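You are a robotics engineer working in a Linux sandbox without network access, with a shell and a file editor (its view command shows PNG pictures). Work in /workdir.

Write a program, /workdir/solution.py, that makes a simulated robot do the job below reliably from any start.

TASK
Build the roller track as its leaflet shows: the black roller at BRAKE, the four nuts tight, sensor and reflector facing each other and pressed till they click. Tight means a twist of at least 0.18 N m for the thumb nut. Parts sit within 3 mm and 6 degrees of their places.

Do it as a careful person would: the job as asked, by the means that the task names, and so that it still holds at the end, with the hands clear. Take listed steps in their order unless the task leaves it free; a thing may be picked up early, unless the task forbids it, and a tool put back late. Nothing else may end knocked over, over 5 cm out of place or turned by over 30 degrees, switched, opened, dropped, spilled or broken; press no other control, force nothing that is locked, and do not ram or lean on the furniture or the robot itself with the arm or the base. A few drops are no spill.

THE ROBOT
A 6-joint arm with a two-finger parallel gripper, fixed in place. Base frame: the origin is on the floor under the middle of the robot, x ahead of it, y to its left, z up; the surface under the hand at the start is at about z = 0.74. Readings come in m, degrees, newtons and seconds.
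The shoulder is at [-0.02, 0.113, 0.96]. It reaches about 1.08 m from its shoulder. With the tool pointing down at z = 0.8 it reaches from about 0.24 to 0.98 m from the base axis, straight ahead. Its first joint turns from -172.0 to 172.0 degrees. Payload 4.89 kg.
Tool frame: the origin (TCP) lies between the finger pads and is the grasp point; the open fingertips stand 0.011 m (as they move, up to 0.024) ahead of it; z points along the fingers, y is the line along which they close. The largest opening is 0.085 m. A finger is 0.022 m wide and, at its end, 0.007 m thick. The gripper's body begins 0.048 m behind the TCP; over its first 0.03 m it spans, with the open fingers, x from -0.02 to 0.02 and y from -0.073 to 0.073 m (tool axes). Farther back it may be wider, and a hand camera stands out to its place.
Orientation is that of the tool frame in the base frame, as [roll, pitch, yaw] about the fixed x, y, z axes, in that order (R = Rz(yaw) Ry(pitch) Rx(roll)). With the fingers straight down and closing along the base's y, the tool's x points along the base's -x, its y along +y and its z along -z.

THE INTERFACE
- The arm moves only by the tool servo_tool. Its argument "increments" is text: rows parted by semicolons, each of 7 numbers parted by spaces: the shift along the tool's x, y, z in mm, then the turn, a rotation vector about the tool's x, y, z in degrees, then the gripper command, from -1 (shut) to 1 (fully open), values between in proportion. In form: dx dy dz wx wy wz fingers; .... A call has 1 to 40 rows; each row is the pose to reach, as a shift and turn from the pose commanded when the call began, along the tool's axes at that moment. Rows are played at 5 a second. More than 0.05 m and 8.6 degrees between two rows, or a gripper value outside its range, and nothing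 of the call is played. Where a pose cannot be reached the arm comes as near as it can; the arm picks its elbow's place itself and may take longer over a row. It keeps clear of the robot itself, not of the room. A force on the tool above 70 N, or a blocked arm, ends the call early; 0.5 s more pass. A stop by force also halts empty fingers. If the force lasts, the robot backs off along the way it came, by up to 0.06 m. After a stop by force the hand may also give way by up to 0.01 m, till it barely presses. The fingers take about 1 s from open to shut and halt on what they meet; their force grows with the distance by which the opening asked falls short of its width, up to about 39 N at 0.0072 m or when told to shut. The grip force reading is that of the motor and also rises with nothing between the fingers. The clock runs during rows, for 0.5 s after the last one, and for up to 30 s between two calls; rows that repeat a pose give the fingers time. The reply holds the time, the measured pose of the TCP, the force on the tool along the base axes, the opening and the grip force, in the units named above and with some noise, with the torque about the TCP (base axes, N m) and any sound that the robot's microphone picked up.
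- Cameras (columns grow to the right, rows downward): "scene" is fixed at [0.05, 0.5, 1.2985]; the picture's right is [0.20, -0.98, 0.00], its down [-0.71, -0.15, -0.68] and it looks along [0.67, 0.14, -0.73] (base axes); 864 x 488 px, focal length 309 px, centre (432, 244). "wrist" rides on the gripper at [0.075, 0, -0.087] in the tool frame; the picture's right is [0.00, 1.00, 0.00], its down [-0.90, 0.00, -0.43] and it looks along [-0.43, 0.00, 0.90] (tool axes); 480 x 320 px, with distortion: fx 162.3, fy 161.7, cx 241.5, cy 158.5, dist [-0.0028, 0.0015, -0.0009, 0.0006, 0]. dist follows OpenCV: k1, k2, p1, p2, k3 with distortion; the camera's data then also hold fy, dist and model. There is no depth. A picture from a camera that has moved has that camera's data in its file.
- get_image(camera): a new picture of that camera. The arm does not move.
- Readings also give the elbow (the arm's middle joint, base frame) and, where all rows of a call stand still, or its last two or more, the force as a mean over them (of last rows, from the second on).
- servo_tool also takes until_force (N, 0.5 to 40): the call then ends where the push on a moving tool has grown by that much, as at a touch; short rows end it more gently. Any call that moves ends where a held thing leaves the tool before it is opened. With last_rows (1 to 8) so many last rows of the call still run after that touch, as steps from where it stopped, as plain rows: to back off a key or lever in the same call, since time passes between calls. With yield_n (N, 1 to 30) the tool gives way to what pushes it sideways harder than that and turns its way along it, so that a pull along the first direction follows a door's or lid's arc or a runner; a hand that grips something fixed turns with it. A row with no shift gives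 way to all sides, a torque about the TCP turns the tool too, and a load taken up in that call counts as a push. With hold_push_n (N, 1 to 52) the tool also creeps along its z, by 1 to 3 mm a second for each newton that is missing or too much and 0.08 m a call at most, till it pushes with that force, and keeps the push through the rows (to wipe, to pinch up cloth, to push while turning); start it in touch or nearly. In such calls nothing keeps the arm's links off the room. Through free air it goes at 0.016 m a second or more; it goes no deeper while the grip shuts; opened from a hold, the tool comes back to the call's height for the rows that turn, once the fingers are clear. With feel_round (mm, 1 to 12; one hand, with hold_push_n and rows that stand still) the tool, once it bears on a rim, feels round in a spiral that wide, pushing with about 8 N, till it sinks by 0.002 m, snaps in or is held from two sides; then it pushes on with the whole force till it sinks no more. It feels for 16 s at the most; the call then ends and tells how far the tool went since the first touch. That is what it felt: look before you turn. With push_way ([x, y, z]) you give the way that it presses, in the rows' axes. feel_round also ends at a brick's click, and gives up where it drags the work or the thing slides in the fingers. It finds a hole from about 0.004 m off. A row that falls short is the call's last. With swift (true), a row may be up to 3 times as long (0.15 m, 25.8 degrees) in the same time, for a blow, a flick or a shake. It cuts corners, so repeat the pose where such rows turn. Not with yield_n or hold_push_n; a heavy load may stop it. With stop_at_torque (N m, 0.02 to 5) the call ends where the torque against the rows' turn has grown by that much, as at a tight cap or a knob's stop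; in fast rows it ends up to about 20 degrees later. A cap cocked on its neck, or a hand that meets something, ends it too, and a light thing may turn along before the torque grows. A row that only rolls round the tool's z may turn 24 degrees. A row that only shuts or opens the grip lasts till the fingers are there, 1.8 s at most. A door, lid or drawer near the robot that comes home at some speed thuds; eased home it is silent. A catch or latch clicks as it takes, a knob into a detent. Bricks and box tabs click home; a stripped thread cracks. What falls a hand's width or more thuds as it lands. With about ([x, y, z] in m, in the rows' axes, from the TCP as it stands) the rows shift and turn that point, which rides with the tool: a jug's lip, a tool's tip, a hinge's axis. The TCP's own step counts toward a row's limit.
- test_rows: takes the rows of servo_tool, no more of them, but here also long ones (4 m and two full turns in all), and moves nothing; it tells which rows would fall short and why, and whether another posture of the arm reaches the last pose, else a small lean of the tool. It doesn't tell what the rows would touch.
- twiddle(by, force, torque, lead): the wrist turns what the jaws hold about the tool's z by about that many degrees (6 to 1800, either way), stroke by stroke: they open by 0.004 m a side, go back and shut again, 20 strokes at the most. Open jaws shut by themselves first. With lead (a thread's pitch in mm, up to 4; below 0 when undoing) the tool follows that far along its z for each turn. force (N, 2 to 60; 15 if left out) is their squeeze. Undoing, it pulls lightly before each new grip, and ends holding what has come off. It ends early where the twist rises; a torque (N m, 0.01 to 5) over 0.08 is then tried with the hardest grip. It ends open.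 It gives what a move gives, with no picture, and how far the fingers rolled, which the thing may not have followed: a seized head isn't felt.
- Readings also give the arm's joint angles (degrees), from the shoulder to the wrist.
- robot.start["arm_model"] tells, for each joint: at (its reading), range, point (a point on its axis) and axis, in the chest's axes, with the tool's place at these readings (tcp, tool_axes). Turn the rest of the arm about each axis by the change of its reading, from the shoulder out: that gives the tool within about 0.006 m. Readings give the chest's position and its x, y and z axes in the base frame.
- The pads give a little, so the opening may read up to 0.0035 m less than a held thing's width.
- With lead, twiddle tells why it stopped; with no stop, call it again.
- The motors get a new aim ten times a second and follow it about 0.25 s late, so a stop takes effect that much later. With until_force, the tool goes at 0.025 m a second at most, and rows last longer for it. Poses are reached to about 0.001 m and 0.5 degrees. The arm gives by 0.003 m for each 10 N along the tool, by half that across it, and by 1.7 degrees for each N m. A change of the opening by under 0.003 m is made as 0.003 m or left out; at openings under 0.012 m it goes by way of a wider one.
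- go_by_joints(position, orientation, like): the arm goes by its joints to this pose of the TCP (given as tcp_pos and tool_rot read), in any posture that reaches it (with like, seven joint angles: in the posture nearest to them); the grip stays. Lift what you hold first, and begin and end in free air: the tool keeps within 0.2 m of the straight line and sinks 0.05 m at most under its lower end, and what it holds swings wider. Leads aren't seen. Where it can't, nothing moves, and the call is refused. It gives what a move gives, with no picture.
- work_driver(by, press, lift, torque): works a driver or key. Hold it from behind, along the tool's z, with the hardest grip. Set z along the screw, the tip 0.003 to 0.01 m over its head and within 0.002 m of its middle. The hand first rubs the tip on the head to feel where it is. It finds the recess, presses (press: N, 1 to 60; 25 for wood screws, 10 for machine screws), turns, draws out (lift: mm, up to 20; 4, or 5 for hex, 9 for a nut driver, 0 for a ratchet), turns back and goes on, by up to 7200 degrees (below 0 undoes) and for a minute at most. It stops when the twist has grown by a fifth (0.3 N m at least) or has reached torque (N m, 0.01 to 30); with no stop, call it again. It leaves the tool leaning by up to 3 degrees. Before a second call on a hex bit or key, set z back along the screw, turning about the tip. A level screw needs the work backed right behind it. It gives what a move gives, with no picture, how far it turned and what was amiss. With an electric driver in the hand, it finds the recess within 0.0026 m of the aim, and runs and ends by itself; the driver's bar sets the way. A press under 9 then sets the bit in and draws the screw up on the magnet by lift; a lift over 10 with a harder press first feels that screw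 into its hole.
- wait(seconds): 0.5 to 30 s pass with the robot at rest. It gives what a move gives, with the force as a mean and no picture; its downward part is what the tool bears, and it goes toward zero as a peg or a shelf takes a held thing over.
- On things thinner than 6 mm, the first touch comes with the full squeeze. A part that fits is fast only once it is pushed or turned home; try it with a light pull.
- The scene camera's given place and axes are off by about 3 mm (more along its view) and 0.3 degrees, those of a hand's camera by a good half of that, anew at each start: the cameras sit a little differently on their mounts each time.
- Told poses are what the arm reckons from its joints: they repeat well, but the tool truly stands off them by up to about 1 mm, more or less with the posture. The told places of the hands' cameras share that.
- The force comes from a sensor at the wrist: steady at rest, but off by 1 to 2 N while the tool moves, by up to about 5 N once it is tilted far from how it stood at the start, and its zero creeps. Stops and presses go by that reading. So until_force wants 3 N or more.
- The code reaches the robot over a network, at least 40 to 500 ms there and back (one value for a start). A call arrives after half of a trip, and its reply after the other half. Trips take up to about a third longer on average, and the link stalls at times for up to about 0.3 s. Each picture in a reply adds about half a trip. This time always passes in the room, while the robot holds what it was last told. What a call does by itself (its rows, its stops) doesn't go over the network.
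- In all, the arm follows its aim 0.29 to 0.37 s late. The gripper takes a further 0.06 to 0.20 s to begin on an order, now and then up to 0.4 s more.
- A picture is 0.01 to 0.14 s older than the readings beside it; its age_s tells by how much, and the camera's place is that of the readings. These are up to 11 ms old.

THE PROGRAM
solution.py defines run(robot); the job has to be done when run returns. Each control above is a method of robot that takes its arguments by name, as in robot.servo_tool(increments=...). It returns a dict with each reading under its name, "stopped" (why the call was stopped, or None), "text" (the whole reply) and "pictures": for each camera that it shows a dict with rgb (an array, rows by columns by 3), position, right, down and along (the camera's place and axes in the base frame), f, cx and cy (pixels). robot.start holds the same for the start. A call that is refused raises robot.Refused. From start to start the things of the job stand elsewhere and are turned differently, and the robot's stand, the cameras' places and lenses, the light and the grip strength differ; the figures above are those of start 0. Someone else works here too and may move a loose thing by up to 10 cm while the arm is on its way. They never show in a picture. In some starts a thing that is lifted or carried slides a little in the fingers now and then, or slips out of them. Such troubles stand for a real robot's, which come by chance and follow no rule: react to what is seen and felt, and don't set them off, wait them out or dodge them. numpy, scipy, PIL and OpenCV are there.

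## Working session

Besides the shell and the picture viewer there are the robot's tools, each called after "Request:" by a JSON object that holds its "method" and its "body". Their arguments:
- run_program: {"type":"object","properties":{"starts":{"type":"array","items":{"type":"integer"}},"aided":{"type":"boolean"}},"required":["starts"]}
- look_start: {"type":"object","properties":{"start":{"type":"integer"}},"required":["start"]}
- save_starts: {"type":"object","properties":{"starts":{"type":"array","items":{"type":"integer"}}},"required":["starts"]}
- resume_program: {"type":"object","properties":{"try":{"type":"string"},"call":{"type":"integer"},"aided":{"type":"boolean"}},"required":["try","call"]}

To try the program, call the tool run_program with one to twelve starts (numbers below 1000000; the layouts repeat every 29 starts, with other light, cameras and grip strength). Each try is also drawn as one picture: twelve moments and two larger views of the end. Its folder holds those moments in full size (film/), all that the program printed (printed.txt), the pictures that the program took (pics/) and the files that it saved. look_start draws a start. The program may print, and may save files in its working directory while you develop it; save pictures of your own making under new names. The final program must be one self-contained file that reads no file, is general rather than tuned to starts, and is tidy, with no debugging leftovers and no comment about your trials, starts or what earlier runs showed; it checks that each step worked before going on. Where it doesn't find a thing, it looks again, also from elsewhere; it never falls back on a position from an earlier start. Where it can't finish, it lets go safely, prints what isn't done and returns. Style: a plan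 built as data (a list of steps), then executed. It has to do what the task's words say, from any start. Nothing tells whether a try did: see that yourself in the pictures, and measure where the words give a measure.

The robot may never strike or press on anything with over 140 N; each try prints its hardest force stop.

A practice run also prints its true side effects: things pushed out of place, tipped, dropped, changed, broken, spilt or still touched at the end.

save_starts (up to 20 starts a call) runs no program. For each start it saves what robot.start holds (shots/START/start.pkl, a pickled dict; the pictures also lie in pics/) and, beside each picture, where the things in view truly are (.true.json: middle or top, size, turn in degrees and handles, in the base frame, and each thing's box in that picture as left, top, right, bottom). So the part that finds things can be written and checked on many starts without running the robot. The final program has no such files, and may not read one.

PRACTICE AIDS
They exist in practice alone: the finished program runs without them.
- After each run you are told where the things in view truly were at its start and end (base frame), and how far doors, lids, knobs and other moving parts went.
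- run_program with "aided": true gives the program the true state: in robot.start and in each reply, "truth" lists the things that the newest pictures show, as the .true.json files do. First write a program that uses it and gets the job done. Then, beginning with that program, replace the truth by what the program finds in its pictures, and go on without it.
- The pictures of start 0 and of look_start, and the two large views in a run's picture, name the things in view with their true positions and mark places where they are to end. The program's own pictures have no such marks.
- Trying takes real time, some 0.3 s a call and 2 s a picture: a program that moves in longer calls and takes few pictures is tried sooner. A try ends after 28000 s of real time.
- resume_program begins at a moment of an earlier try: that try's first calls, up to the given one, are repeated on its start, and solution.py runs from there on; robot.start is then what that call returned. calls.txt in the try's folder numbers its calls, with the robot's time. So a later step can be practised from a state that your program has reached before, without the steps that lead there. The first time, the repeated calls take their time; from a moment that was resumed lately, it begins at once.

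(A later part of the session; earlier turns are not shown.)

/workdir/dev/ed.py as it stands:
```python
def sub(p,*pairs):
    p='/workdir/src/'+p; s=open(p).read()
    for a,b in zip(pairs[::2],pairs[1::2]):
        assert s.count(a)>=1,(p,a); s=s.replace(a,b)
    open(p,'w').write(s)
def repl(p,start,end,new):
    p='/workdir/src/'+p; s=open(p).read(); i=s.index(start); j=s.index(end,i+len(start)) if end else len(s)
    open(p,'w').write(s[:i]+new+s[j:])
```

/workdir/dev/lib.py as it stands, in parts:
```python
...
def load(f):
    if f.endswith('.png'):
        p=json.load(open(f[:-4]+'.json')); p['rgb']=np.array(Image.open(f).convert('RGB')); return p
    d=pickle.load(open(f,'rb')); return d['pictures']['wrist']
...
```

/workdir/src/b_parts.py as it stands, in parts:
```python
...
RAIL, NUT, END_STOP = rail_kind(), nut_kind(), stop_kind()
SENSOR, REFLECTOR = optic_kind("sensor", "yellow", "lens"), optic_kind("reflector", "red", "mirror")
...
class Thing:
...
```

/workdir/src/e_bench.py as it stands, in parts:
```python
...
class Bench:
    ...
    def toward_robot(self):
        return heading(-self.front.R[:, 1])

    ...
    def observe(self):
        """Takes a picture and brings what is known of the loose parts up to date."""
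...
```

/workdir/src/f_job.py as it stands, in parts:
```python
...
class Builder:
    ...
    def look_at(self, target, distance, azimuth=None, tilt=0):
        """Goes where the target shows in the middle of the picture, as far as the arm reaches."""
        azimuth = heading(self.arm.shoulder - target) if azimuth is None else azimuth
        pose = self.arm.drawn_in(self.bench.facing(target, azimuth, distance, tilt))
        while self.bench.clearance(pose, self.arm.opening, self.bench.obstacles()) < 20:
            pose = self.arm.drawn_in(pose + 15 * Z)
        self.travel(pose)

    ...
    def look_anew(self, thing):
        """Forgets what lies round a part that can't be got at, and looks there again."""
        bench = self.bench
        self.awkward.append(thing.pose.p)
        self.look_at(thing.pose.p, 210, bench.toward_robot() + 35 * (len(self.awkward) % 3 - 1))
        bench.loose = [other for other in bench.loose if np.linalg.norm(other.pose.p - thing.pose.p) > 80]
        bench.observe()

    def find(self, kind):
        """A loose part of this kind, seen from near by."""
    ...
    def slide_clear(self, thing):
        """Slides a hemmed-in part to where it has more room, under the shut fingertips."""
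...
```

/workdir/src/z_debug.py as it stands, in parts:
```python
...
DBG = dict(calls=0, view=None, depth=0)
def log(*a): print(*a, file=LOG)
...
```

```bash
cd /workdir; cat src/e_bench.py; sed -n 1,260p src/f_job.py
```

```text
# ---------------------------------------------------------------------------------------------
# What stands where
# ---------------------------------------------------------------------------------------------

class Bench:
    """The frame, the parts on and round it, and the part in the hand, as last seen."""

    def __init__(self, arm):
        self.arm, self.mount, self.table = arm, Pose(), TABLE_HEIGHT
        self.camera = arm.pose.inv * View(arm.robot.start["pictures"]["wrist"]).told
        self.frame = None
        self.front = None       # the frame's first pose, with its y pointing away from the robot
        self.loose, self.fixtures = [], []
        self.mounted = {}       # seat: pose in the frame's axes
        self.held = None        # its pose is in the tool's axes
        self.grasp = None       # how it was meant to be held

    def picture(self):
        view = View(self.arm.robot.get_image(camera="wrist")["pictures"]["wrist"], self.mount)
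        view.tool = view.told * self.camera.inv
        view.mask_hand(view.tool, self.arm.width, 7 if self.front is None else 3)
        return view

    def facing(self, target, azimuth, distance, tilt=0):
        """The tool's pose that has the target in the middle of the picture."""
        R = down(azimuth) @ turn(Y, tilt)
        return Pose(target - R @ self.camera(distance * Z), R)

    def toward_robot(self):
        return heading(-self.front.R[:, 1])

    def on_frame(self, but=None):
        return [Thing(seat.kind, self.frame * pose) for seat, pose in self.mounted.items() if seat is not but]

    def in_hand(self, view):
        return [Thing(self.held.kind, view.tool * self.held.pose)] if self.held else []

    def cradle_under(self, thing):
        return [other for other in self.fixtures
                if other.kind is CRADLE and np.linalg.norm(other.pose.p - thing.pose.p) < 25]

    def obstacles(self, but=None):
        left_out = [but, *self.cradle_under(but)] if but else []
        things = [Thing(TRACK, self.frame)] + self.on_frame() + self.loose + self.fixtures
        return [thing for thing in things if thing not in left_out]

    def clearance(self, tool, opening, obstacles):
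        """How near the hand and the wrist come to an obstacle; the fingertips may all but touch the table."""
        hand, joint = hand_shape(round(opening)), self.arm.wrist(tool.p, tool.R[:, 2])[0]
        if tool(hand.skeleton)[:, 2].min() < self.table + 1.8:
            return 0.0
        least = joint[:, 2].min() - self.table - 65
        for thing in obstacles:
            shape = thing.kind.shape
            least = min(least, shape.gap(thing.pose, hand, tool), shape.distance(thing.pose.inv(joint)) - 65)
        return least

    def measure_frame(self, view):
        """Follows the frame, which can slide; tells whether it was found."""
        close_fitting = [Thing(seat.kind, pose) for seat, pose in self.mounted.items() if seat.kind not in ROLLERS]
        others = [thing for thing in self.on_frame() if thing.kind in ROLLERS] + self.in_hand(view)
        guesses = [self.frame * Pose((x, y, 0)) for x, y in product((0, -4, 4), repeat=2)]
        pose, agreement = best_fit(view, TRACK, guesses, (5, 5, 0.1, 0.02, 0.02, 0.5), 0.7,
                                   others=others, attached=close_fitting)
        if agreement > 0.52:
            self.frame = Pose([*pose.p[:2], self.table], turn(Z, heading(pose.R[:, 0])))
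        self.agreement = agreement  #D
        return agreement > 0.52

    def shows(self, view, seat, place):
        """Whether the picture has the seat's part at this place in the frame's axes."""
        kind, place = seat.kind, self.frame * place
        others = [Thing(TRACK, self.frame)] + self.on_frame(but=seat)
        pose, agreement, _ = fit([view], kind.shape, place, (2, 2, 2, 1, 1, 1), place, others=others)
        off = np.abs((place.inv * pose).six)
        log("  shows", round(agreement, 2), round(colour_share(view, kind, pose), 2), fmt((place.inv * pose).six))  #D
        return agreement > 0.5 and colour_share(view, kind, pose) > 0.5 and np.all(off < (3, 3, 2.5, 4, 4, 4))

    def measure_held(self, view):
        """Measures how the part sits in the fingers, where it can slide and tip."""
        kind, pads = self.held.kind, view.tool * Pose(15 * Z)
        slips = sorted(product(range(-25, 26, 5), (0, -9, 9, -18, 18) if kind.play[4] else (0,)),
                       key=lambda slip: abs(slip[0]) + abs(slip[1]) / 2)
        guesses = [(view.tool * self.grasp.tool.inv).moved((x, 0, 0, 0, tip, 0), pads) for x, tip in slips]
        pose, agreement = best_fit(view, kind, guesses, kind.play, kind.clarity, about=pads)
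        self.held.pose = view.tool.inv * pose
        self.share = colour_share(view, kind, pose)  #D
        return agreement

    def follow(self, thing, view, covering, whole):
        """Measures a loose part anew, or forgets it if it is gone. A distant view counts for less."""
        kind, distance = thing.kind, np.linalg.norm(thing.pose.p - view.eye.p)
        others = covering + [other for other in self.loose
                             if other is not thing and np.linalg.norm(other.pose.p - thing.pose.p) < 90]
        size = np.ptp(kind.shape.corners[0], axis=0)
        slides = sorted(range(-36, 37, 6), key=abs)
        guesses = [thing.pose * Pose(s * (size == size.max())) for s in slides if abs(s) < 0.13 * size.max()]
        pose, agreement = best_fit(view, kind, guesses, freedom(view, kind, thing.pose), 0.9, others)
        near = distance < 220 or distance / whole < 1.3 * thing.seen_from
        if colour_share(view, kind, pose, others) < 0.25 or (near and agreement < 0.45):
            self.loose.remove(thing)
        elif near:
            thing.pose, thing.seen_from, thing.score = pose, distance / whole, agreement

    def observe(self):
        """Takes a picture and brings what is known of the loose parts up to date."""
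        view = self.picture()
        covering = [Thing(TRACK, self.frame)] + self.on_frame() + self.in_hand(view)
        hidden = view.cover([thing.pose(c) for thing in covering for c in thing.kind.shape.corners], 2)
        for thing in list(self.loose):
            whole = visible(view, view.free & ~hidden, thing.kind, thing.pose)
            if whole > 0.5 and angle(thing.pose.p - view.eye.p, -Z) < 55:
                self.follow(thing, view, covering, whole)
        for kind in KINDS:
            hidden |= view.cover([thing.pose(c) for thing in self.loose for c in thing.kind.shape.corners], 2)
            self.loose += [thing for thing in detect(view, kind, self.table, hidden) if self.plausible(thing)]
        return view

    def plausible(self, thing):
        """Whether a find lies at arm's length, before the leaflet, and where nothing else does."""
        x, y, _ = self.front.inv(thing.pose.p)
        return (np.hypot(*(thing.pose.p - self.arm.shoulder)[:2]) < 1150 and y < (130 if abs(x) < 215 else 260)
                and all(np.linalg.norm(thing.pose.p - other.pose.p) > 14 for other in self.loose))


# ---------------------------------------------------------------------------------------------
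# Building
# ---------------------------------------------------------------------------------------------

RETRIES = 5


@dataclass(eq=False)
class Seat:
    kind: Kind
    pose: Pose          # in the frame's axes
    entry: float        # how far above its seat the part first meets the frame
    catch: float = 0.0  # how far above its seat it rests till it is fastened


class Builder:
    HOVER = 70

    def __init__(self, robot):
        self.arm = Arm(robot)
        self.bench = Bench(self.arm)
        self.outlooks = cycle((swing, y, distance) for swing in (0, 45, -45)
                              for y, distance in ((-70, 420), (-250, 340), (50, 340)))
        self.taken_at = None    # the tool's pose where it took the held part
        self.begun = None       # the seat for which a part was last taken
        self.awkward = []       # places where a part couldn't be got at
        self.balked = []        # poses on the way to which the fingers met something

    # Getting about

    def travel(self, goal):
        """Up, across and down. Wide turns are made away from the leaflet."""
        arm, bench = self.arm, self.bench
        change = np.linalg.norm((arm.pose.inv * goal).six.reshape(2, 3), axis=1)
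        stops = []
        if np.hypot(*(goal.p - arm.pose.p)[:2]) > 25 or change[1] > 20:
            hang = FINGERTIP + (0 if bench.held is None else 22)
            stops = [pose + max(bench.table + 118 + hang - pose.p[2], 0) * Z for pose in (arm.pose, goal)]
            if change[1] > 35:
                stops[1:1] = [pose + bench.front.R[:, 1] * min(-40 - bench.front.inv(pose.p)[1], 0) for pose in stops]
        arm.move(*map(arm.drawn_in, stops + [goal]))

    def look_at(self, target, distance, azimuth=None, tilt=0):
        """Goes where the target shows in the middle of the picture, as far as the arm reaches."""
        azimuth = heading(self.arm.shoulder - target) if azimuth is None else azimuth
        pose = self.arm.drawn_in(self.bench.facing(target, azimuth, distance, tilt))
        while self.bench.clearance(pose, self.arm.opening, self.bench.obstacles()) < 20:
            pose = self.arm.drawn_in(pose + 15 * Z)
        self.travel(pose)

    # The frame

    def find_frame(self):
        arm, bench = self.arm, self.bench
        foot, ahead = np.r_[arm.shoulder[:2], bench.table], heading(arm.pose.p - arm.shoulder)
        for swing in (0, 40, -40, 80, -80):
            target = foot + turn(Z, ahead + swing) @ (720, 0, 0)
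            for _ in range(2):
                arm.move(arm.drawn_in(bench.facing(target, heading(foot - target), 520, 8)))
                view = bench.picture()
                guess = frame_guess(view, bench.table)
                if guess is None:
                    break
                target = guess.p
            else:
                parts = [Thing(seat.kind, place) for seat, place in bench.mounted.items()]
                fits = [fit([view], FRAME, guess * half, ON_TABLE, reaches=(5, 4, 3, 3, 2, 2), attached=parts)
                        for half in spins(Z, (0, 180))]
                pose, agreement, _ = max(fits, key=lambda found: found[1])
                if agreement > 0.65:
                    bench.frame = pose
                    if bench.front is None:
                        bench.front = pose * Pose(R=turn(Z, 0 if pose.R[:, 1] @ (pose.p - foot) > 0 else 180))
                        bench.fixtures.append(Thing(LEAFLET, bench.front))
                    return
        raise Trouble("the frame isn't to be seen")

    def calibrate(self):
        """Looks at the frame from several sides, which shows how the camera sits on the hand."""
        bench, views = self.bench, []
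        for swing, distance, tilt in ((0, 400, 20), (-85, 250, 0), (-35, 230, -15), (35, 240, 22), (85, 250, 0)):
            self.look_at(bench.front((0, -15, 45)), distance, bench.toward_robot() + swing, tilt)
            views.append(bench.picture())
            views[-1].mask_hand(views[-1].tool, self.arm.width, 8)
        pose, agreement, mount = fit(views, FRAME, bench.frame, (9, 9, 0.2, 0.04, 0.04, 3), mount=bench.mount,
                                     reaches=(6, 5, 4, 3, 2, 2, 1.5, 1.5))
        if agreement < 0.7:
            raise Trouble("the pictures of the frame don't agree")
        bench.mount, bench.table = mount, pose.p[2]
        bench.frame = Pose(pose.p, turn(Z, heading(pose.R[:, 0])))

    def survey(self):
        """Looks over the table, each time from elsewhere."""
        swing, y, distance = next(self.outlooks)
        for x in (-330, 0, 330):
            self.look_at(self.bench.front((x, y, 0)), distance, self.bench.toward_robot() + swing, 10)
            self.bench.observe()

    def draw_frame_near(self):
        """Slides the frame toward the robot if a stud or peg is out of the upright hand's reach."""
        arm, bench = self.arm, self.bench
        inward = unit((arm.shoulder - bench.frame.p) * (1, 1, 0))
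        farthest = [(x, y, STUD_TOP + 45) for x, y in STUDS] + [(PEG_X, y, PEG_TOP + 60) for y in (-PEG_Y, PEG_Y)]
        excess = max(arm.posture(Pose(p, down(0)))[0] for p in bench.frame(farthest)) - arm.STRETCH
        if excess < 0:
            return
        bar = Pose(bench.frame((0, 0, 33)), down(bench.toward_robot()))
        arm.opening = 45
        self.travel(bar + 90 * Z)
        if arm.touch(bar, step=5):
            raise Trouble("the hand met something over the frame's middle bar")
        arm.fingers(0)
        if abs(arm.width - 21) > 4:
            raise Trouble("the fingers missed the frame's middle bar")
        pull = min(excess + 6, 42)
        arm.through(arm.pose + (pull + 3) * inward, arm.pose + pull * inward, step=3)
        bench.frame = bench.frame + (arm.pose.p - bar.p) * (1, 1, 0)
        self.let_go(45)
        self.look_at(bench.frame((0, 0, 45)), 260)
        if not bench.measure_frame(bench.picture()):
            raise Trouble("the frame isn't where it was drawn")

    # Finding a part

    def setbacks(self, thing):
        return sum(np.linalg.norm(thing.pose.p - place) < 20 for place in self.awkward)

    def effort(self, thing):
        return 1000 * self.setbacks(thing) + np.linalg.norm(thing.pose.p - self.bench.frame.p) - 400 * thing.score

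    def look_anew(self, thing):
        """Forgets what lies round a part that can't be got at, and looks there again."""
        bench = self.bench
        self.awkward.append(thing.pose.p)
        self.look_at(thing.pose.p, 210, bench.toward_robot() + 35 * (len(self.awkward) % 3 - 1))
        bench.loose = [other for other in bench.loose if np.linalg.norm(other.pose.p - thing.pose.p) > 80]
        bench.observe()

    def find(self, kind):
        """A loose part of this kind, seen from near by."""
        bench = self.bench
        for _ in range(7):
            known = [thing for thing in bench.loose if thing.kind is kind]
            if not known:
                self.survey()
                continue
            thing = min(known, key=self.effort)
            if len(kind.rests) > 1 and not thing.sure:
                self.study(thing)
            if thing in bench.loose:
                return thing
        raise Trouble(f"no {kind.name} is to be seen")

    def study(self, thing):
        """Looks at a part from several sides till it is clear how it lies."""
        arm, bench, views, spots = self.arm, self.bench, [], []
        lengthwise = heading(thing.pose.R[:, 2 if abs(thing.pose.R[2, 2]) < 0.5 else 0])
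        outward = heading(thing.pose.p - arm.shoulder)
        sides = [lengthwise + swing for swing in (35, 215, -35, 145) if abs(wrap(lengthwise + swing - outward)) > 32]
        arm.opening = 70
        if thing.seen_from > 260:
            bench.loose.remove(thing)
        for azimuth in sides:
            self.look_at(thing.pose.p, 185, azimuth, -18)
            views.append(bench.observe())
            if thing not in bench.loose:
                return
            spots.append([*thing.pose.p[:2], bench.table])
            if len(views) > 1:
                best, second = attitudes(views, thing, np.mean(spots, 0))
                if best.score > second.score + 35:
                    break
        thing.pose, thing.sure = best.pose, True

    def stations(self, kind):
        """The ways in which a part can lie on a patch of bare table before the frame."""
        bench = self.bench
        self.look_at(bench.front((0, -200, 0)), 380, bench.toward_robot(), 15)
        view = bench.observe()
        spots = bench.front([(x, y, 0) for x, y in product(range(-260, 261, 20), range(-300, -130, 20))])

        def merit(spot):
            room = min(thing.kind.shape.distance(thing.pose.inv([spot + 20 * Z])) for thing in bench.obstacles())
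            return 600 * bareness(view, spot) + room - 0.1 * np.linalg.norm(spot - bench.front((0, -220, 0)))

        spot = np.r_[max(spots, key=merit)[:2], bench.table]
        return [Pose(spot, turn(Z, yaw)) * rest for rest in kind.rests for yaw in range(0, 360, 30)]

    def slide_clear(self, thing):
        """Slides a hemmed-in part to where it has more room, under the shut fingertips."""
        arm, bench, shape = self.arm, self.bench, thing.kind.shape
        self.look_at(thing.pose.p, 260, bench.toward_robot())
        view, obstacles = bench.observe(), bench.obstacles(but=thing)

        def room(shift):
            return min(shape.gap(thing.pose + shift, other.kind.shape, other.pose) for other in obstacles)

        shifts = [turn(Z, way) @ (length, 0, 0) for way, length in product(range(0, 360, 30), (20, 35, 50))]
        shifts = [shift for shift in shifts if min(room(shift / 2), room(shift)) > min(room(0) - 1, 3)]
        if thing not in bench.loose or not shifts:
            return
        shift = max(shifts, key=lambda s: min(room(s), 50) + 80 * bareness(view, np.r_[thing.pose.p[:2], bench.table] + s))
        top = np.r_[thing.pose.p[:2], thing.pose(shape.skeleton)[:, 2].max() + FINGERTIP]
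        costs = {tool: max(self.hold_cost(tool + s, 0, obstacles) for s in (0, shift))
                 for tool in [Pose(top, down(azimuth)) for azimuth in range(0, 360, 15)]}
        tool = min(costs, key=costs.get)
        if costs[tool] == np.inf:
            return
        arm.opening = 0
        self.travel(tool + 40 * Z)
        if arm.touch(tool + 8 * Z, step=4) or not arm.touch(tool + -4 * Z, force=4, step=1):
            raise Trouble(f"the fingertips don't find the top of the {thing.kind.name}")
        arm.through(arm.pose + shift, step=2.5, hold_push_n=8)
        arm.move(arm.pose + 10 * Z, arm.drawn_in(arm.pose + self.HOVER * Z), step=10)

    # Choosing grasps

    def hold_cost(self, tool, opening, obstacles):
        """How tight and awkward it is to come and go with the tool in this pose."""
        poses = [tool * Pose(-back * Z) for back in (0, 22, self.HOVER)]
        balked = any(np.abs((tool.inv * pose).six).max() < 5 for pose in self.balked)
        if balked or not self.arm.reaches(tool + 26 * Z, *poses[:2]):
            return np.inf
        room = min(self.bench.clearance(pose, opening, obstacles) for pose in poses)
        return np.inf if room < 0.5 else 4 * max(4 - room, 0) + abs(self.arm.posture(tool)[1] - 20) / 30

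    def route(self, thing, seat, stations=()):
        """The cheapest way to the seat, as (pose, grasp) for each taking and each putting. If no
        grasp fits both ends, the part is put down at stations on the way."""
        kind, obstacles = thing.kind, self.bench.obstacles(but=thing)
        seats = [self.bench.frame * seat.pose * symmetry for symmetry in kind.symmetries]
        grasps = kind.grasps + (kind.turning if stations else [])
        queue, done, order = [], set(), count()

        def offer(cost, chain, poses, grasps):
            for pose, grasp in product(poses, grasps):
                lean = angle(pose.R @ grasp.tool.R[:, 2], -Z)
                if lean < 58:
                    heappush(queue, (cost + grasp.cost + lean * lean / 150, next(order), False, chain + [(pose, grasp)]))

        offer(0, [], [thing.pose * symmetry for symmetry in kind.symmetries], grasps)
        while queue:
            cost, _, checked, chain = heappop(queue)
            (pose, grasp), holding = chain[-1], len(chain) % 2
            state = id(grasp if holding else pose)
            if state in done or cost == np.inf:
                continue
            if not checked:
                opening = min(grasp.width + (RELEASE if pose in seats else 2 * kind.margin), 85)
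                heappush(queue, (cost + self.hold_cost(pose * grasp.tool, opening, obstacles), next(order), True, chain))
                continue
            done.add(state)
            if pose in seats:
                return chain
            if holding:
                offer(cost, chain, seats if grasp in kind.grasps else [], [grasp])
                offer(cost + 40, chain, stations, [grasp])
            else:
                offer(cost, chain, [pose], grasps)
        return None
```

```bash
cd /workdir; sed -n 261,520p src/f_job.py; cat src/z_debug.py dev/build.py dev/h_drop.py
```

```text
    # Taking and putting

    def take(self, thing, pose, grasp):
        """Picks the part up, if it is still there; tells whether it was."""
        arm, bench, name = self.arm, self.bench, thing.kind.name
        relative = thing.pose.inv * pose * grasp.tool
        arm.opening = min(grasp.width + 2 * thing.kind.margin, 85)
        for _ in range(3):
            aim = thing.pose * relative
            self.travel(aim * Pose(-self.HOVER * Z))
            bench.observe()
            if thing not in bench.loose:
                return False
            if np.abs((aim.inv * thing.pose * relative).six).max() < 6:
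                break
        aim = thing.pose * relative
        arm.move(arm.drawn_in(aim * Pose(-45 * Z)), step=10)
        if arm.touch(aim * Pose(-12 * Z), step=4) or arm.touch(aim):
            self.awkward.append(thing.pose.p)
            self.balked.append(aim)
            raise Trouble(f"the fingers met something at the {name}")
        arm.fingers(0)
        bench.loose.remove(thing)
        if not -7 < arm.width - grasp.width < 3:
            arm.fingers(max(grasp.width, arm.width) + 2 * thing.kind.margin)
            raise Trouble(f"the fingers missed the {name}")
        bench.held, bench.grasp, self.taken_at = Thing(thing.kind, grasp.tool.inv), grasp, aim
        if thing.kind in ROLLERS and thing.pose.p[2] > bench.table + 18 and not bench.cradle_under(thing):
            bench.fixtures.append(Thing(CRADLE, thing.pose))
        arm.move(aim + 20 * Z, arm.drawn_in(aim * Pose(-30 * Z) + 20 * Z), step=8)
        self.look_in_hand()
        return True

    def look_in_hand(self):
        bench = self.bench
        view = bench.picture()
        if bench.measure_held(view) < bench.held.kind.clarity - 0.27:
            raise Trouble(f"the {bench.held.kind.name} sits badly in the fingers")
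        return view

    def hover(self, place, height):
        """Brings the held part over a place in the frame's axes, and returns the tool's pose there."""
        bench = self.bench
        for _ in range(4):
            aim = bench.frame * place * bench.held.pose.inv
            self.travel(aim + height * Z)
            if not bench.measure_frame(self.look_in_hand()):
                raise Trouble("the frame isn't where it was")
            better = bench.frame * place * bench.held.pose.inv
            if not self.arm.reaches(better + -8 * Z):
                raise Trouble(f"the {bench.held.kind.name} has slid too far in the fingers")
            if np.abs((aim.inv * better).six).max() < 2.5:
                break
        return better

    def let_go(self, opening):
        arm = self.arm
        arm.fingers(opening)
        self.bench.held = None
        arm.move(arm.pose * Pose(-25 * Z), arm.drawn_in(arm.pose * Pose(-self.HOVER * Z)), step=10)

    def put_down(self, pose):
        """Sets the held part down on the table."""
        arm, bench, kind = self.arm, self.bench, self.bench.held.kind
        self.travel(pose * bench.held.pose.inv + 25 * Z)
        self.look_in_hand()
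        aim = pose * bench.held.pose.inv
        arm.move(aim + 12 * Z, step=5)
        arm.touch(aim + -8 * Z, force=4, step=1)
        self.let_go(arm.width + 2 * kind.margin)
        bench.loose.append(Thing(kind, pose, seen_from=250))

    def insert(self, seat, place):
        """Lowers the held part into its seat. Where it sticks, it is lifted and measured anew."""
        arm = self.arm
        for attempt in range(3):
            aim = self.hover(place, seat.entry + 16)
            rest = aim.p[2] + seat.catch
            for height in (9, 5.5, 3):
                arm.move(aim + (seat.entry + height) * Z, step=3)
            arm.touch(aim + (seat.catch - 2.5) * Z, step=1.5)
            stuck_at = np.inf
            while rest + 3 < arm.pose.p[2] < stuck_at - 3 and (attempt or seat.kind not in ROLLERS):
                stuck_at = arm.pose.p[2]
                arm.feel_round()
                arm.touch(arm.pose + (rest - 2.5 - arm.pose.p[2]) * Z, step=1.5)
            if arm.pose.p[2] < rest + 3:
                return
            arm.move(arm.pose + (aim.p[2] + seat.entry + 16 - arm.pose.p[2]) * Z, step=3)
        raise Trouble(f"the {seat.kind.name} doesn't go home")

    # The steps of the leaflet

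    def check(self, seat, lift=0.0, glance=True):
        """Whether the part is in its seat, or so far above it. A glance needs no move."""
        bench, place = self.bench, seat.pose + lift * Z
        bench.mounted[seat] = place
        for swing in (None, 0, 60) if glance else (0, 60):
            if swing is not None:
                self.arm.opening = 85
                self.look_at(bench.frame(place.p), 210, bench.toward_robot() + swing)
            view = bench.picture()
            if bench.measure_frame(view) and bench.shows(view, seat, place):
                return True
        del bench.mounted[seat]
        return False

    def fetch(self, seat):
        """Gets a part into the hand, held as its seat needs it. Returns its place in the frame's axes."""
        for _ in range(8):
            thing = self.find(seat.kind)
            chain = self.route(thing, seat) or self.route(thing, seat, self.stations(seat.kind))
            if chain is None:
                if self.setbacks(thing):
                    self.slide_clear(thing)
                self.look_anew(thing)
            elif self.take(thing, *chain[0]):
                if len(chain) == 2:
                    return self.bench.frame.inv * chain[1][0]
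                self.put_down(chain[1][0])
        raise Trouble(f"the {seat.kind.name} can't be got at")

    def mount(self, seat):
        arm = self.arm
        if self.begun is seat and self.check(seat, seat.catch, glance=False):
            return
        place = self.fetch(seat)
        self.begun, arm.snapped = seat, False
        self.insert(seat, place)
        if seat.kind is NUT:
            arm.twiddle(420)
        self.let_go(arm.width + RELEASE)
        if not self.check(seat, seat.catch):
            raise Trouble(f"the {seat.kind.name} isn't in its seat")

    def come_down(self, seat, opening, height):
        """Lowers the empty hand over a seat till its fingertips are at this height or touch."""
        arm, bench = self.arm, self.bench
        place = Pose([*seat.pose.p[:2], height + FINGERTIP], bench.frame.R.T @ down(bench.toward_robot()))
        self.travel(bench.frame * place + 50 * Z)
        if not bench.measure_frame(bench.picture()):
            raise Trouble("the frame isn't where it was")
        arm.fingers(opening)
        for above in (24, 18):
            arm.move(arm.drawn_in(bench.frame * place + above * Z), step=8)
        return arm.touch(bench.frame * place, step=1.5)

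    def tighten(self, seat):
        arm = self.arm
        if self.come_down(seat, 38, RAIL_TOP + 3.5):
            raise Trouble("the fingers met something at the nut")
        for _ in range(6):
            stopped = arm.twiddle(1800)
            if stopped:
                break
        self.let_go(44)
        if "torque asked" not in (stopped or ""):
            raise Trouble(stopped or "the nut doesn't get tight")
        if not self.check(seat):
            raise Trouble("the nut is tight, but not down on the rail")

    def press(self, seat):
        """Presses on the part's top with shut fingers, harder and harder till it clicks."""
        arm = self.arm
        if not self.come_down(seat, 0, seat.pose.p[2] + 18):
            raise Trouble(f"the fingers don't find the {seat.kind.name}")
        touched, free, depth = arm.pose, arm.reply["force"][2], 0
        while not arm.snapped and arm.reply["force"][2] - free < 45 and depth < 20:
            arm.play([arm.pose + -shift * Z for shift in (0.7, 1.4, 2, 2)])
            depth += 2
        arm.play([arm.pose + shift * Z for shift in np.linspace(0, depth + 4, 5)])
        arm.move(touched + 8 * Z, step=4)
        self.let_go(40)
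        if not arm.snapped:
            raise Trouble(f"the {seat.kind.name} doesn't click")
        if not self.check(seat):
            raise Trouble(f"the {seat.kind.name} isn't down on its bracket")

    def withdraw(self):
        self.arm.opening = 85
        self.look_at(self.bench.front((0, -60, 45)), 380, self.bench.toward_robot())

    # When something goes wrong

    def back_off(self):
        """Gets the hand clear and empty; a held part goes back to where it lay."""
        arm, bench = self.arm, self.bench
        arm.play([arm.pose])
        if arm.width < 5:
            bench.held = None
        if bench.held:
            arm.move(arm.drawn_in(arm.pose + 50 * Z), step=8)
            self.travel(self.taken_at + 35 * Z)
            arm.touch(self.taken_at, force=4, step=1.5)
            self.let_go(arm.width + 2 * bench.held.kind.margin)
        else:
            self.let_go(max(arm.opening, arm.width + RELEASE))

    def recover(self):
        """Backs off, and looks what has become of the parts and the frame."""
        arm, bench = self.arm, self.bench
        self.back_off()
        if bench.front is None:
            return
        arm.opening = 85
        self.look_at(np.r_[arm.pose.p[:2], bench.table], 330)
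        bench.observe()
        self.look_at(bench.frame((0, 0, 45)), 330, bench.toward_robot())
        if not bench.measure_frame(bench.picture()):
            self.find_frame()


def plan():
    """The steps in the leaflet's order: a name, what does it, and at which seat."""
    steps = [("find the frame", Builder.find_frame), ("calibrate the camera", Builder.calibrate),
             ("find the parts", Builder.survey), ("bring the frame within reach", Builder.draw_frame_near)]
    for i, x in enumerate(SLOTS):
        name, kind = (f"blue roller {i}", BLUE_ROLLER) if i else ("black roller at BRAKE", BLACK_ROLLER)
        steps.append((f"lay in the {name}", Builder.mount, Seat(kind, Pose((x, 0, 46.7)), 17)))
    for i, y in enumerate((60, -60), 1):
        steps.append((f"put on guide rail {i}", Builder.mount, Seat(RAIL, Pose((-8, y, 68)), 28)))
    for i, (x, y) in enumerate(STUDS, 1):
        seat = Seat(NUT, Pose((x, y, RAIL_TOP + 7.4)), 12, catch=6)
        steps += [(f"start thumb nut {i}", Builder.mount, seat), (f"tighten thumb nut {i}", Builder.tighten, seat)]
    steps.append(("put on the end stop", Builder.mount, Seat(END_STOP, Pose((PIN_X, 0, 62)), 20)))
    for kind, y, yaw in ((REFLECTOR, PEG_Y, 180), (SENSOR, -PEG_Y, 0)):
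        seat = Seat(kind, Pose((PEG_X, y, 82), turn(Z, yaw)), 14, catch=1.3)
        steps += [(f"put on the {kind.name}", Builder.mount, seat), (f"click the {kind.name} home", Builder.press, seat)]
    return steps + [("clear the hand", Builder.withdraw)]


def run(robot):
    builder, steps = Builder(robot), plan()

    def works(name, *actions):
        try:
            for action, *arguments in actions:
                action(builder, *arguments)
        except (Trouble, robot.Refused) as trouble:
            print(f"{name}: {trouble}"[:80])
            return False
        return True

    for i, (name, *action) in enumerate(steps):
        log("==", name)  #D
        if not (works(name, action) or any(works(name, [Builder.recover], action) for _ in range(RETRIES))):
            works("let go", [Builder.back_off])
            print("Not done:", ", ".join(step[0] for step in steps[i:])[:60])
            return
    print("The roller track is built.")


# ---- debug ----
import time, pickle, traceback, functools
np.set_printoptions(precision=2, suppress=True, linewidth=200)
LOG = open("log.txt", "a", buffering=1)
DBG = dict(calls=0, view=None, depth=0)
def log(*a): print(*a, file=LOG)
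def fmt(v): return "[" + " ".join(f"{x:.2f}" for x in np.ravel(v)) + "]"
class Spy:
    def __init__(s, r): s.r = r; s.start = r.start; s.Refused = r.Refused
    def __getattr__(s, n):
        def call(**k):
            DBG["calls"] += 1
            d = getattr(s.r, n)(**k)
            if n != "get_image":
                b = DBG["b"].bench; F = b.frame or Pose()
                extra = [l for l in d["text"].split("\n") if l.split(":")[0] not in ("clock", "tcp_pos", "tool_rot", "force", "ft_torque", "grip_width", "grasp_force", "joint angles", "elbow", "chest position", "chest axes", "mean force") and not l.startswith("joints allow")]
                log(f"   #{DBG['calls']} t{d['clock']:.0f} {n[:5]}", {a: v for a, v in k.items() if a != "increments"} or "", k.get("increments", "").count(";") + 1, "p", fmt(F.inv(1000 * np.array(d["tcp_pos"]))), "F", np.round(F.R.T @ d["force"], 1), "w", round(1000 * d["grip_width"], 1), "|".join(extra).replace("the force on the tool changed by as much as was asked; the commanded pose now lies on the row's line, as far along as the tool got","touch"))
                DBG["t"] = d["clock"]
            else: DBG["truth"] = d.get("truth"); DBG["pic"] = d["pictures"]["wrist"]
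            return d
        return call
def flush_view():
    v = DBG["view"]
    if v is None: return
    DBG["view"] = None; b = DBG["b"].bench
    th = ([Thing(TRACK, b.frame)] + b.on_frame() if b.frame else []) + b.loose + b.in_hand(v)
    pickle.dump(dict(pic=v.pic, truth=v.truth, mount=b.mount.six, table=b.table, tool=v.tool.six, width=v.width, held=b.held is not None, things=[(t.kind.name, t.pose.six) for t in th]), open(f"v{v.n:03d}.pkl", "wb"))
def wrapm(cls, name, after=None, before=None):
    f = getattr(cls, name)
    @functools.wraps(f)
    def g(self, *a, **k):
        if before: before(self, *a, **k)
        t = time.process_time(); r = f(self, *a, **k); DBG["dt"] = time.process_time() - t
        if after: after(self, r, *a, **k)
        return r
    setattr(cls, name, g)
def _pic(b, v): v.n = DBG["calls"]; v.width = b.arm.width; v.pic = DBG['pic']; v.truth = DBG['truth']; DBG["view"] = v; log(f"   #{v.n} picture")
wrapm(Bench, "picture", _pic, lambda b: flush_view())
wrapm(Arm, "play", None, lambda *a, **k: flush_view())
wrapm(Arm, "through", lambda s, r, *g, **k: log("        err", fmt((g[-1].inv * s.pose).six)))
wrapm(Bench, "measure_frame", lambda b, r, v: log("  frame", round(b.agreement, 2), fmt(b.frame.six[[0, 1, 5]])))
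wrapm(Bench, "measure_held", lambda b, r, v: log("  held", round(r, 2), round(b.share, 2), fmt(np.r_[b.held.pose.p - DBG["h"].p, Pose(R=b.held.pose.R @ DBG["h"].R.T).six[3:]])), lambda b, v: DBG.update(h=b.grasp.tool.inv))
def _obs(b, v):
    desc = lambda t: f"{t.kind.name}{np.round(b.front.inv(t.pose.p)).astype(int)}{t.score:.2f}{tuple(float(x) for x in getattr(t, 'dbg', ()))}"
    log(f"  observe {DBG['dt']:.1f}s", len(b.loose), "new:", *[desc(t) for t in b.loose if t not in DBG["l"]], "gone:", *[desc(t) for t in DBG["l"] if t not in b.loose])
wrapm(Bench, "observe", _obs, lambda b: DBG.update(l=list(b.loose)))
wrapm(Builder, "calibrate", lambda s, r: log(" mount", fmt(s.bench.mount.six), "table", round(s.bench.table, 2), fmt(s.bench.frame.six)))
wrapm(Builder, "route", lambda s, r, thing, *a: log(f" route {DBG['dt']:.1f}s", thing.kind.name, np.round(s.bench.front.inv(thing.pose.p)), r and [(round(angle((p * g.tool).R[:, 2], -Z)), round(s.arm.posture(p * g.tool)[1]), g.cost) for p, g in r]))
for _n in ("mount", "take", "insert", "put_down", "study", "survey", "draw_frame_near", "stations", "look_anew", "slide_clear", "check", "recover", "tighten", "press", "find_frame"):
    wrapm(Builder, _n, None, lambda s, *a, _n=_n, **k: log(" " + _n, *[x.kind.name for x in a if isinstance(x, Seat)]))
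wrapm(Builder, "__init__", lambda s, r, robot: DBG.update(b=s))
_att = attitudes
def attitudes(*a):
    r = _att(*a); log("  attitudes", [(round(t.score), np.round(t.pose.R[2]).astype(int).tolist()) for t in r[:4]]); return r
_ti = Trouble.__init__
def _tinit(s, *a): _ti(s, *a); log("!! TROUBLE", *a)
Trouble.__init__ = _tinit
HOOK = None
if HOOK: exec(HOOK)
ONLY = None
if ONLY:
    _plan = plan
    def plan(): return [s for s in _plan() if len(s) < 3 or any(o in s[0] for o in ONLY)]
_run = run
def run(robot):
    try: _run(Spy(robot))
    except Exception: log(traceback.format_exc()); print(traceback.format_exc()[-600:])
    flush_view(); log("END", DBG.get("t"), DBG["calls"], time.process_time())
import glob,sys
A=sys.argv[1:]; final=A==['final']; hook=[a[1:] for a in A if a[0]=='@']; A=[a for a in A if a[0]!='@']
s=''.join(open(f).read() for f in sorted(glob.glob('/workdir/src/[a-y]_*.py')))
if final: s=''.join(l for l in s.splitlines(True) if not l.rstrip().endswith('#D')).rstrip()+'\n'
else:
    s+=open('/workdir/src/z_debug.py').read()
    if A: s=s.replace('ONLY = None','ONLY = '+repr(A))
    if hook: s=s.replace('HOOK = None','HOOK = '+repr(''.join(open(f'/workdir/dev/h_{h}.py').read() for h in hook)))
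compile(s,'solution.py','exec'); open('/workdir/solution.py','w').write(s); print(len(s.splitlines()),'lines')
# fetch a part, drop it, and fetch it again
def drop_test(self, kind):
    arm, bench = self.arm, self.bench
    seat = [s[2] for s in _plan0() if len(s) > 2 and s[2].kind is kind][0]
    self.fetch(seat); p = arm.pose.p.copy(); p[2] = bench.table
    log("FETCHED", kind.name, DBG["calls"])
    arm.move(arm.pose.moved((0, 0, 0, 0, 5, 0), arm.pose * Pose(15 * Z)))
    arm.opening = arm.width + 4
    arm.play([arm.pose + 6 * i * Z for i in range(1, 5)]); bench.held = None
    arm.opening = 85
    self.look_at(p, 300, bench.toward_robot()); bench.observe()
    key = kind.name.split()[-1]
    log("DROP", 0, kind.name, DBG["calls"], [(np.round(1000 * np.array(x["centre"]) - p), x["tilt"]) for x in DBG["truth"] if key in x["name"] and np.linalg.norm(1000 * np.array(x["centre"]) - p) < 120])
    for t in bench.loose:
        if t.kind is kind and np.linalg.norm(t.pose.p - p) < 120: t.score = 3
_plan0 = plan
def plan(): return _plan0()[:3] + [("drop", drop_test, k) for k in [NUT] * 5]
```

```bash
cd /workdir/dev; grep -E 'attitudes|route|DROP|FETCHED|!!|held|look_anew|slide' ../runs/020_start25/log.txt | cut -c1-200 | tail -22; grep -n -E 'observe|picture|put_down|stations' ../runs/020_start25/log.txt | sed -n '40,75p' | cut -c1-220
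```

```text
  held 0.66 0.96 [0.60 -0.10 0.06 0.00 0.00 -0.00]
  attitudes [(184, [-1, 0, 0]), (181, [-1, 0, 0])]
  attitudes [(178, [1, 0, 0]), (173, [-1, 0, 0])]
  attitudes [(176, [-1, 0, 0]), (174, [1, 0, 0])]
 route 0.0s thumb nut [ 229. -116.   13.] None
 route 0.4s thumb nut [ 229. -116.   13.] None
 look_anew
  attitudes [(176, [0, 0, 1]), (117, [-1, 0, 0])]
 route 0.6s thumb nut [-219. -180.    7.] [(0, 21, 0.0), (0, 13, 0.0)]
  held 0.54 0.89 [-0.85 -0.05 0.29 -0.00 0.00 -0.00]
FETCHED thumb nut 146
DROP 0 thumb nut 150 []
  attitudes [(165, [0, 0, -1]), (99, [1, 0, 0])]
 route 0.0s thumb nut [-255. -231.    7.] None
 route 1.3s thumb nut [-255. -231.    7.] [(55, 21, 0.0), (35, 20, 0.0), (45, 9, 0.0), (45, 18, 0.0), (0, 17, 0.0), (0, 13, 0.0)]
  held 0.74 0.91 [-0.62 -0.21 0.15 0.00 -0.00 0.00]
  held 0.35 0.94 [-0.49 0.03 0.20 0.00 -0.00 0.00]
  attitudes [(190, [0, 0, 1]), (121, [-1, 0, 0])]
 route 0.7s thumb nut [ 490. -218.    7.] [(0, 20, 0.0), (0, 13, 0.0)]
  held 0.57 0.9 [-0.14 -0.05 0.20 0.00 0.00 -0.00]
FETCHED thumb nut 187
DROP 0 thumb nut 191 []
139:  observe 0.3s 15 new: thumb nut[ 315 -107    7]0.87(0.8, 0.9, 1.0) gone:
143:   #65 picture
144:  observe 0.3s 15 new: gone:
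147:   #67 picture
148:  observe 0.2s 15 new: gone:
154:   #69 picture
155:  observe 0.2s 15 new: gone:
165:   #75 picture
173:   #79 picture
174:  observe 0.5s 14 new: thumb nut[ 489 -219    7]0.84(0.84, 0.84, 1.0) gone: thumb nut[ 487 -218    7]0.54(0.68, 0.93, 1.0)
180:   #81 picture
181:  observe 0.2s 14 new: gone:
184:   #83 picture
185:  observe 0.3s 14 new: thumb nut[-226 -221   13]0.78(0.91, 0.72, 1.0) gone: thumb nut[-220 -220   13]0.00()
191:   #85 picture
192:  observe 0.1s 15 new: black roller[-326  -78   21]0.76(0.89, 0.84, 0.78) gone:
202:   #91 picture
210:   #95 picture
211:  observe 0.7s 15 new: thumb nut[-362 -288    7]0.95(0.84, 1.0, 1.0) gone:
217:   #97 picture
218:  observe 0.1s 15 new: gone:
221:   #99 picture
222:  observe 0.2s 15 new: gone:
226:   #101 picture
227:  observe 0.2s 15 new: gone:
230: stations
233:   #103 picture
234:  observe 0.6s 16 new: thumb nut[ 225 -115   13]0.72(0.75, 0.79, 0.87) gone:
239:   #105 picture
240:  observe 0.3s 16 new: gone:
250:   #111 picture
252: put_down
255:   #113 picture
269:   #120 picture
270:  observe 0.3s 16 new: thumb nut[ 223 -116   13]0.81(0.84, 0.8, 0.99) gone:
274:   #122 picture
```

```bash
cd /workdir/dev; cat > t30.py <<'E'
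import sys,glob,pickle,numpy as np
run=sys.argv[1]; key=sys.argv[2]
last={}
for f in sorted(glob.glob(f'/workdir/runs/{run}/v*.pkl')):
    d=pickle.load(open(f,'rb'))
    for t in d['truth'] or []:
        if key in t['name']:
            s=(tuple(np.round(1000*np.array(t['centre'])/3).astype(int)*3),t.get('tilt'))
            if last.get(t['name'])!=s: print(f[-8:-4],t['name'],np.round(1000*np.array(t['centre'])),t.get('tilt'))
            last[t['name']]=s
E
python3 t30.py 020_start24 nut | head -60; grep -n put_down -A14 ../runs/020_start24/log.txt | grep -E '#|put' | cut -c1-170 | sed -n 1,40p
```

```text
v002 thumb nut [235. 573. 747.] 0
v002 thumb nut [687. 139. 747.] 0
v002 thumb nut [362. 640. 747.] 0
v002 thumb nut [787.  81. 747.] 0
v004 thumb nut [235. 573. 747.] 0
v004 thumb nut [687. 139. 747.] 0
v004 thumb nut [362. 640. 747.] 0
v004 thumb nut [787.  81. 747.] 0
v006 thumb nut [235. 573. 747.] 0
v006 thumb nut [687. 139. 747.] 0
v006 thumb nut [362. 640. 747.] 0
v006 thumb nut [787.  81. 747.] 0
v008 thumb nut [235. 573. 747.] 0
v008 thumb nut [687. 139. 747.] 0
v008 thumb nut [362. 640. 747.] 0
v008 thumb nut [787.  81. 747.] 0
v010 thumb nut [235. 573. 747.] 0
v010 thumb nut [687. 139. 747.] 0
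v010 thumb nut [362. 640. 747.] 0
v010 thumb nut [787.  81. 747.] 0
v012 thumb nut [235. 573. 747.] 0
v012 thumb nut [687. 139. 747.] 0
v012 thumb nut [362. 640. 747.] 0
v012 thumb nut [787.  81. 747.] 0
v014 thumb nut [235. 573. 747.] 0
v014 thumb nut [687. 139. 747.] 0
v014 thumb nut [362. 640. 747.] 0
v014 thumb nut [787.  81. 747.] 0
v016 thumb nut [235. 573. 747.] 0
v016 thumb nut [687. 139. 747.] 0
v016 thumb nut [362. 640. 747.] 0
v016 thumb nut [787.  81. 747.] 0
v018 thumb nut [235. 573. 747.] 0
v018 thumb nut [687. 139. 747.] 0
v018 thumb nut [362. 640. 747.] 0
v018 thumb nut [787.  81. 747.] 0
v020 thumb nut [235. 573. 747.] 0
v020 thumb nut [687. 139. 747.] 0
v020 thumb nut [362. 640. 747.] 0
v020 thumb nut [787.  81. 747.] 0
v022 thumb nut [235. 573. 747.] 0
v022 thumb nut [687. 139. 747.] 0
v022 thumb nut [362. 640. 747.] 0
v022 thumb nut [787.  81. 747.] 0
v024 thumb nut [235. 573. 747.] 0
v024 thumb nut [687. 139. 747.] 0
v024 thumb nut [362. 640. 747.] 0
v024 thumb nut [787.  81. 747.] 0
v026 thumb nut [235. 573. 747.] 0
v026 thumb nut [687. 139. 747.] 0
v026 thumb nut [362. 640. 747.] 0
v026 thumb nut [787.  81. 747.] 0
v028 thumb nut [235. 573. 747.] 0
v028 thumb nut [687. 139. 747.] 0
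v028 thumb nut [362. 640. 747.] 0
v028 thumb nut [787.  81. 747.] 0
v034 thumb nut [235. 573. 747.] 0
v034 thumb nut [687. 139. 747.] 0
v034 thumb nut [363. 639. 797.] 1
v034 thumb nut [787.  81. 747.] 0
121: put_down
122-   #55 t121 servo  27 p [-185.82 -256.54 51.98] F [-2.2 -1.4  0.2] w 26.0 
124-   #56 picture
126-   #57 t123 servo  4 p [-186.09 -257.54 38.88] F [-1.8 -1.7  0.3] w 26.0 
128-   #58 t127 servo {'until_force': 4} 22 p [-185.59 -257.46 27.08] F [-1.7 -1.9  0.9] w 26.0 stopped in row 15: touch
130-   #59 t128 servo {'until_force': 4} 10 p [-185.59 -257.46 27.08] F [-1.7 -1.9  0.7] w 26.0 stopped in row 4: touch
132-   #60 t129 servo  1 p [-185.59 -257.46 27.08] F [-1.8 -1.7  0.3] w 35.6 
133-   #61 t132 servo  9 p [-194.44 -295.69 84.38] F [-2.1 -1.6  0. ] w 35.6 
210: put_down
211-   #94 t208 servo  26 p [-257.42 -171.56 50.98] F [-2.7 -3.2 -0.6] w 25.2 
213-   #95 picture
215-   #96 t210 servo  4 p [-256.49 -171.76 38.38] F [-3.1 -3.  -0.4] w 25.2 
217-   #97 t214 servo {'until_force': 4} 22 p [-257.48 -171.78 27.08] F [-2.6 -3.  -0.1] w 25.2 stopped in row 16: touch
219-   #98 t215 servo {'until_force': 4} 10 p [-257.41 -171.99 27.08] F [-2.5 -3.3  0.1] w 25.2 stopped in row 4: touch
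221-   #99 t216 servo  1 p [-257.41 -171.99 27.08] F [-2.6 -3.  -0.5] w 35.2 
222-   #100 t218 servo  9 p [-243.63 -220.16 76.48] F [-2.8 -3.  -0.8] w 35.2 
346: put_down
347-   #153 t343 servo  30 p [-185.47 -253.28 51.28] F [-2.  -1.4  0.4] w 26.0 
349-   #154 picture
351-   #155 t345 servo  4 p [-185.78 -255.48 39.98] F [-2.  -1.2  0. ] w 26.0 
353-   #156 t348 servo {'until_force': 4} 21 p [-184.87 -254.97 28.98] F [-2.2 -1.2  1. ] w 26.0 stopped in row 14: touch
355-   #157 t350 servo {'until_force': 4} 10 p [-184.86 -255.11 28.98] F [-2.4 -1.3  1.3] w 26.0 stopped in row 4: touch
357-   #158 t351 servo  1 p [-184.86 -255.11 28.98] F [-2.  -1.5  0.5] w 35.6 
358-   #159 t354 servo  9 p [-194.82 -294.63 85.78] F [-2.3 -1.5  0.3] w 35.6 
393: put_down
394-   #174 t392 servo  28 p [-105.88 -254.15 53.58] F [-1.9 -1.1  0.6] w 25.6 
396-   #175 picture
398-   #176 t394 servo  4 p [-105.01 -255.13 40.38] F [-1.8 -1.2  0.5] w 25.6 
400-   #177 t398 servo {'until_force': 4} 22 p [-105.28 -256.12 28.58] F [-1.8 -1.6  1.3] w 25.6 stopped in row 16: touch
402-   #178 t399 servo {'until_force': 4} 10 p [-105.21 -255.77 28.58] F [-1.7 -1.4  1.1] w 25.6 stopped in row 3: touch
404-   #179 t400 servo  1 p [-105.21 -255.77 28.58] F [-1.7 -1.3  0.8] w 35.6 
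405-   #180 t403 servo  9 p [-114.47 -294.85 86.18] F [-1.9 -1.2  0. ] w 35.6 Exception ignored on flushing sys.stdout:
BrokenPipeError: [Errno 32] Broken pipe
```

```bash
cd /workdir/dev; cat > t30.py <<'E'
import sys,glob,pickle,numpy as np
run=sys.argv[1]; key=sys.argv[2]
seen=[]
for f in sorted(glob.glob(f'/workdir/runs/{run}/v*.pkl')):
    d=pickle.load(open(f,'rb'))
    for t in d['truth'] or []:
        if key in t['name']:
            p=1000*np.array(t['centre'])
            if p[2]<770 and not any(np.linalg.norm(p-q)<3 for q in seen):
                print(f[-8:-4],np.round(p),t.get('tilt'),end=' | '); seen.append(p)
E
python3 t30.py 020_start24 nut; echo;  python3 t30.py 020_start25 nut; echo; grep -A16 put_down ../runs/020_start25/log.txt | grep picture
```

```text
v002 [235. 573. 747.] 0 | v002 [687. 139. 747.] 0 | v002 [362. 640. 747.] 0 | v002 [787.  81. 747.] 0 | v038 [333. 594. 747.] 180 | v063 [291. 479. 753.] 90 | v077 [196. 519. 747.] 180 | v102 [294. 595. 747.] 0 | v118 [654. 194. 747.] 180 | v136 [737. 121. 747.] 180 | v161 [291. 482. 753.] 90 | v182 [348. 422. 753.] 90 | v200 [272. 546. 747.] 180 | 
v002 [238. 613. 747.] 0 | v002 [809.  24. 747.] 0 | v002 [386. 504. 747.] 0 | v002 [767. 228. 747.] 0 | v063 [310. 538. 753.] 90 | v079 [701. 283. 753.] 90 | v095 [168. 589. 747.] 180 | v120 [344. 561. 747.] 0 | v175 [342. 503. 753.] 90 | 
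   #56 picture
   #113 picture
   #168 picture
```

```bash
cd /workdir/dev; python3 - <<'E'
from ed import *
sub('f_job.py','''        bench.loose.append(Thing(kind, pose, seen_from=250))''','''        bench.loose.append(Thing(kind, pose, score=2.0, seen_from=250))     # so that it is the next one taken''')
E
cat > h_slide.py <<'E'
def slide_test(self, kind):
    arm, bench = self.arm, self.bench
    thing = self.find(kind)
    p = thing.pose.p.copy(); key = kind.name.split()[-1]
    tr = lambda: [(np.round(1000 * np.array(x["centre"]) - p), x["tilt"], x.get("turn")) for x in DBG["truth"] or [] if key in x["name"] and np.linalg.norm(1000 * np.array(x["centre"]) - p) < 80]
    self.look_at(p, 260, bench.toward_robot()); bench.observe()
    log("BEFORE", kind.name, tr())
    self.slide_clear(thing)
    self.look_anew(thing)
    log("AFTER", kind.name, tr())
_plan0 = plan
def plan(): return _plan0()[:3] + [("slide", slide_test, k) for k in [NUT, RAIL, END_STOP, SENSOR, REFLECTOR]]
E
python3 build.py @slide
```

```text
1521 lines
```

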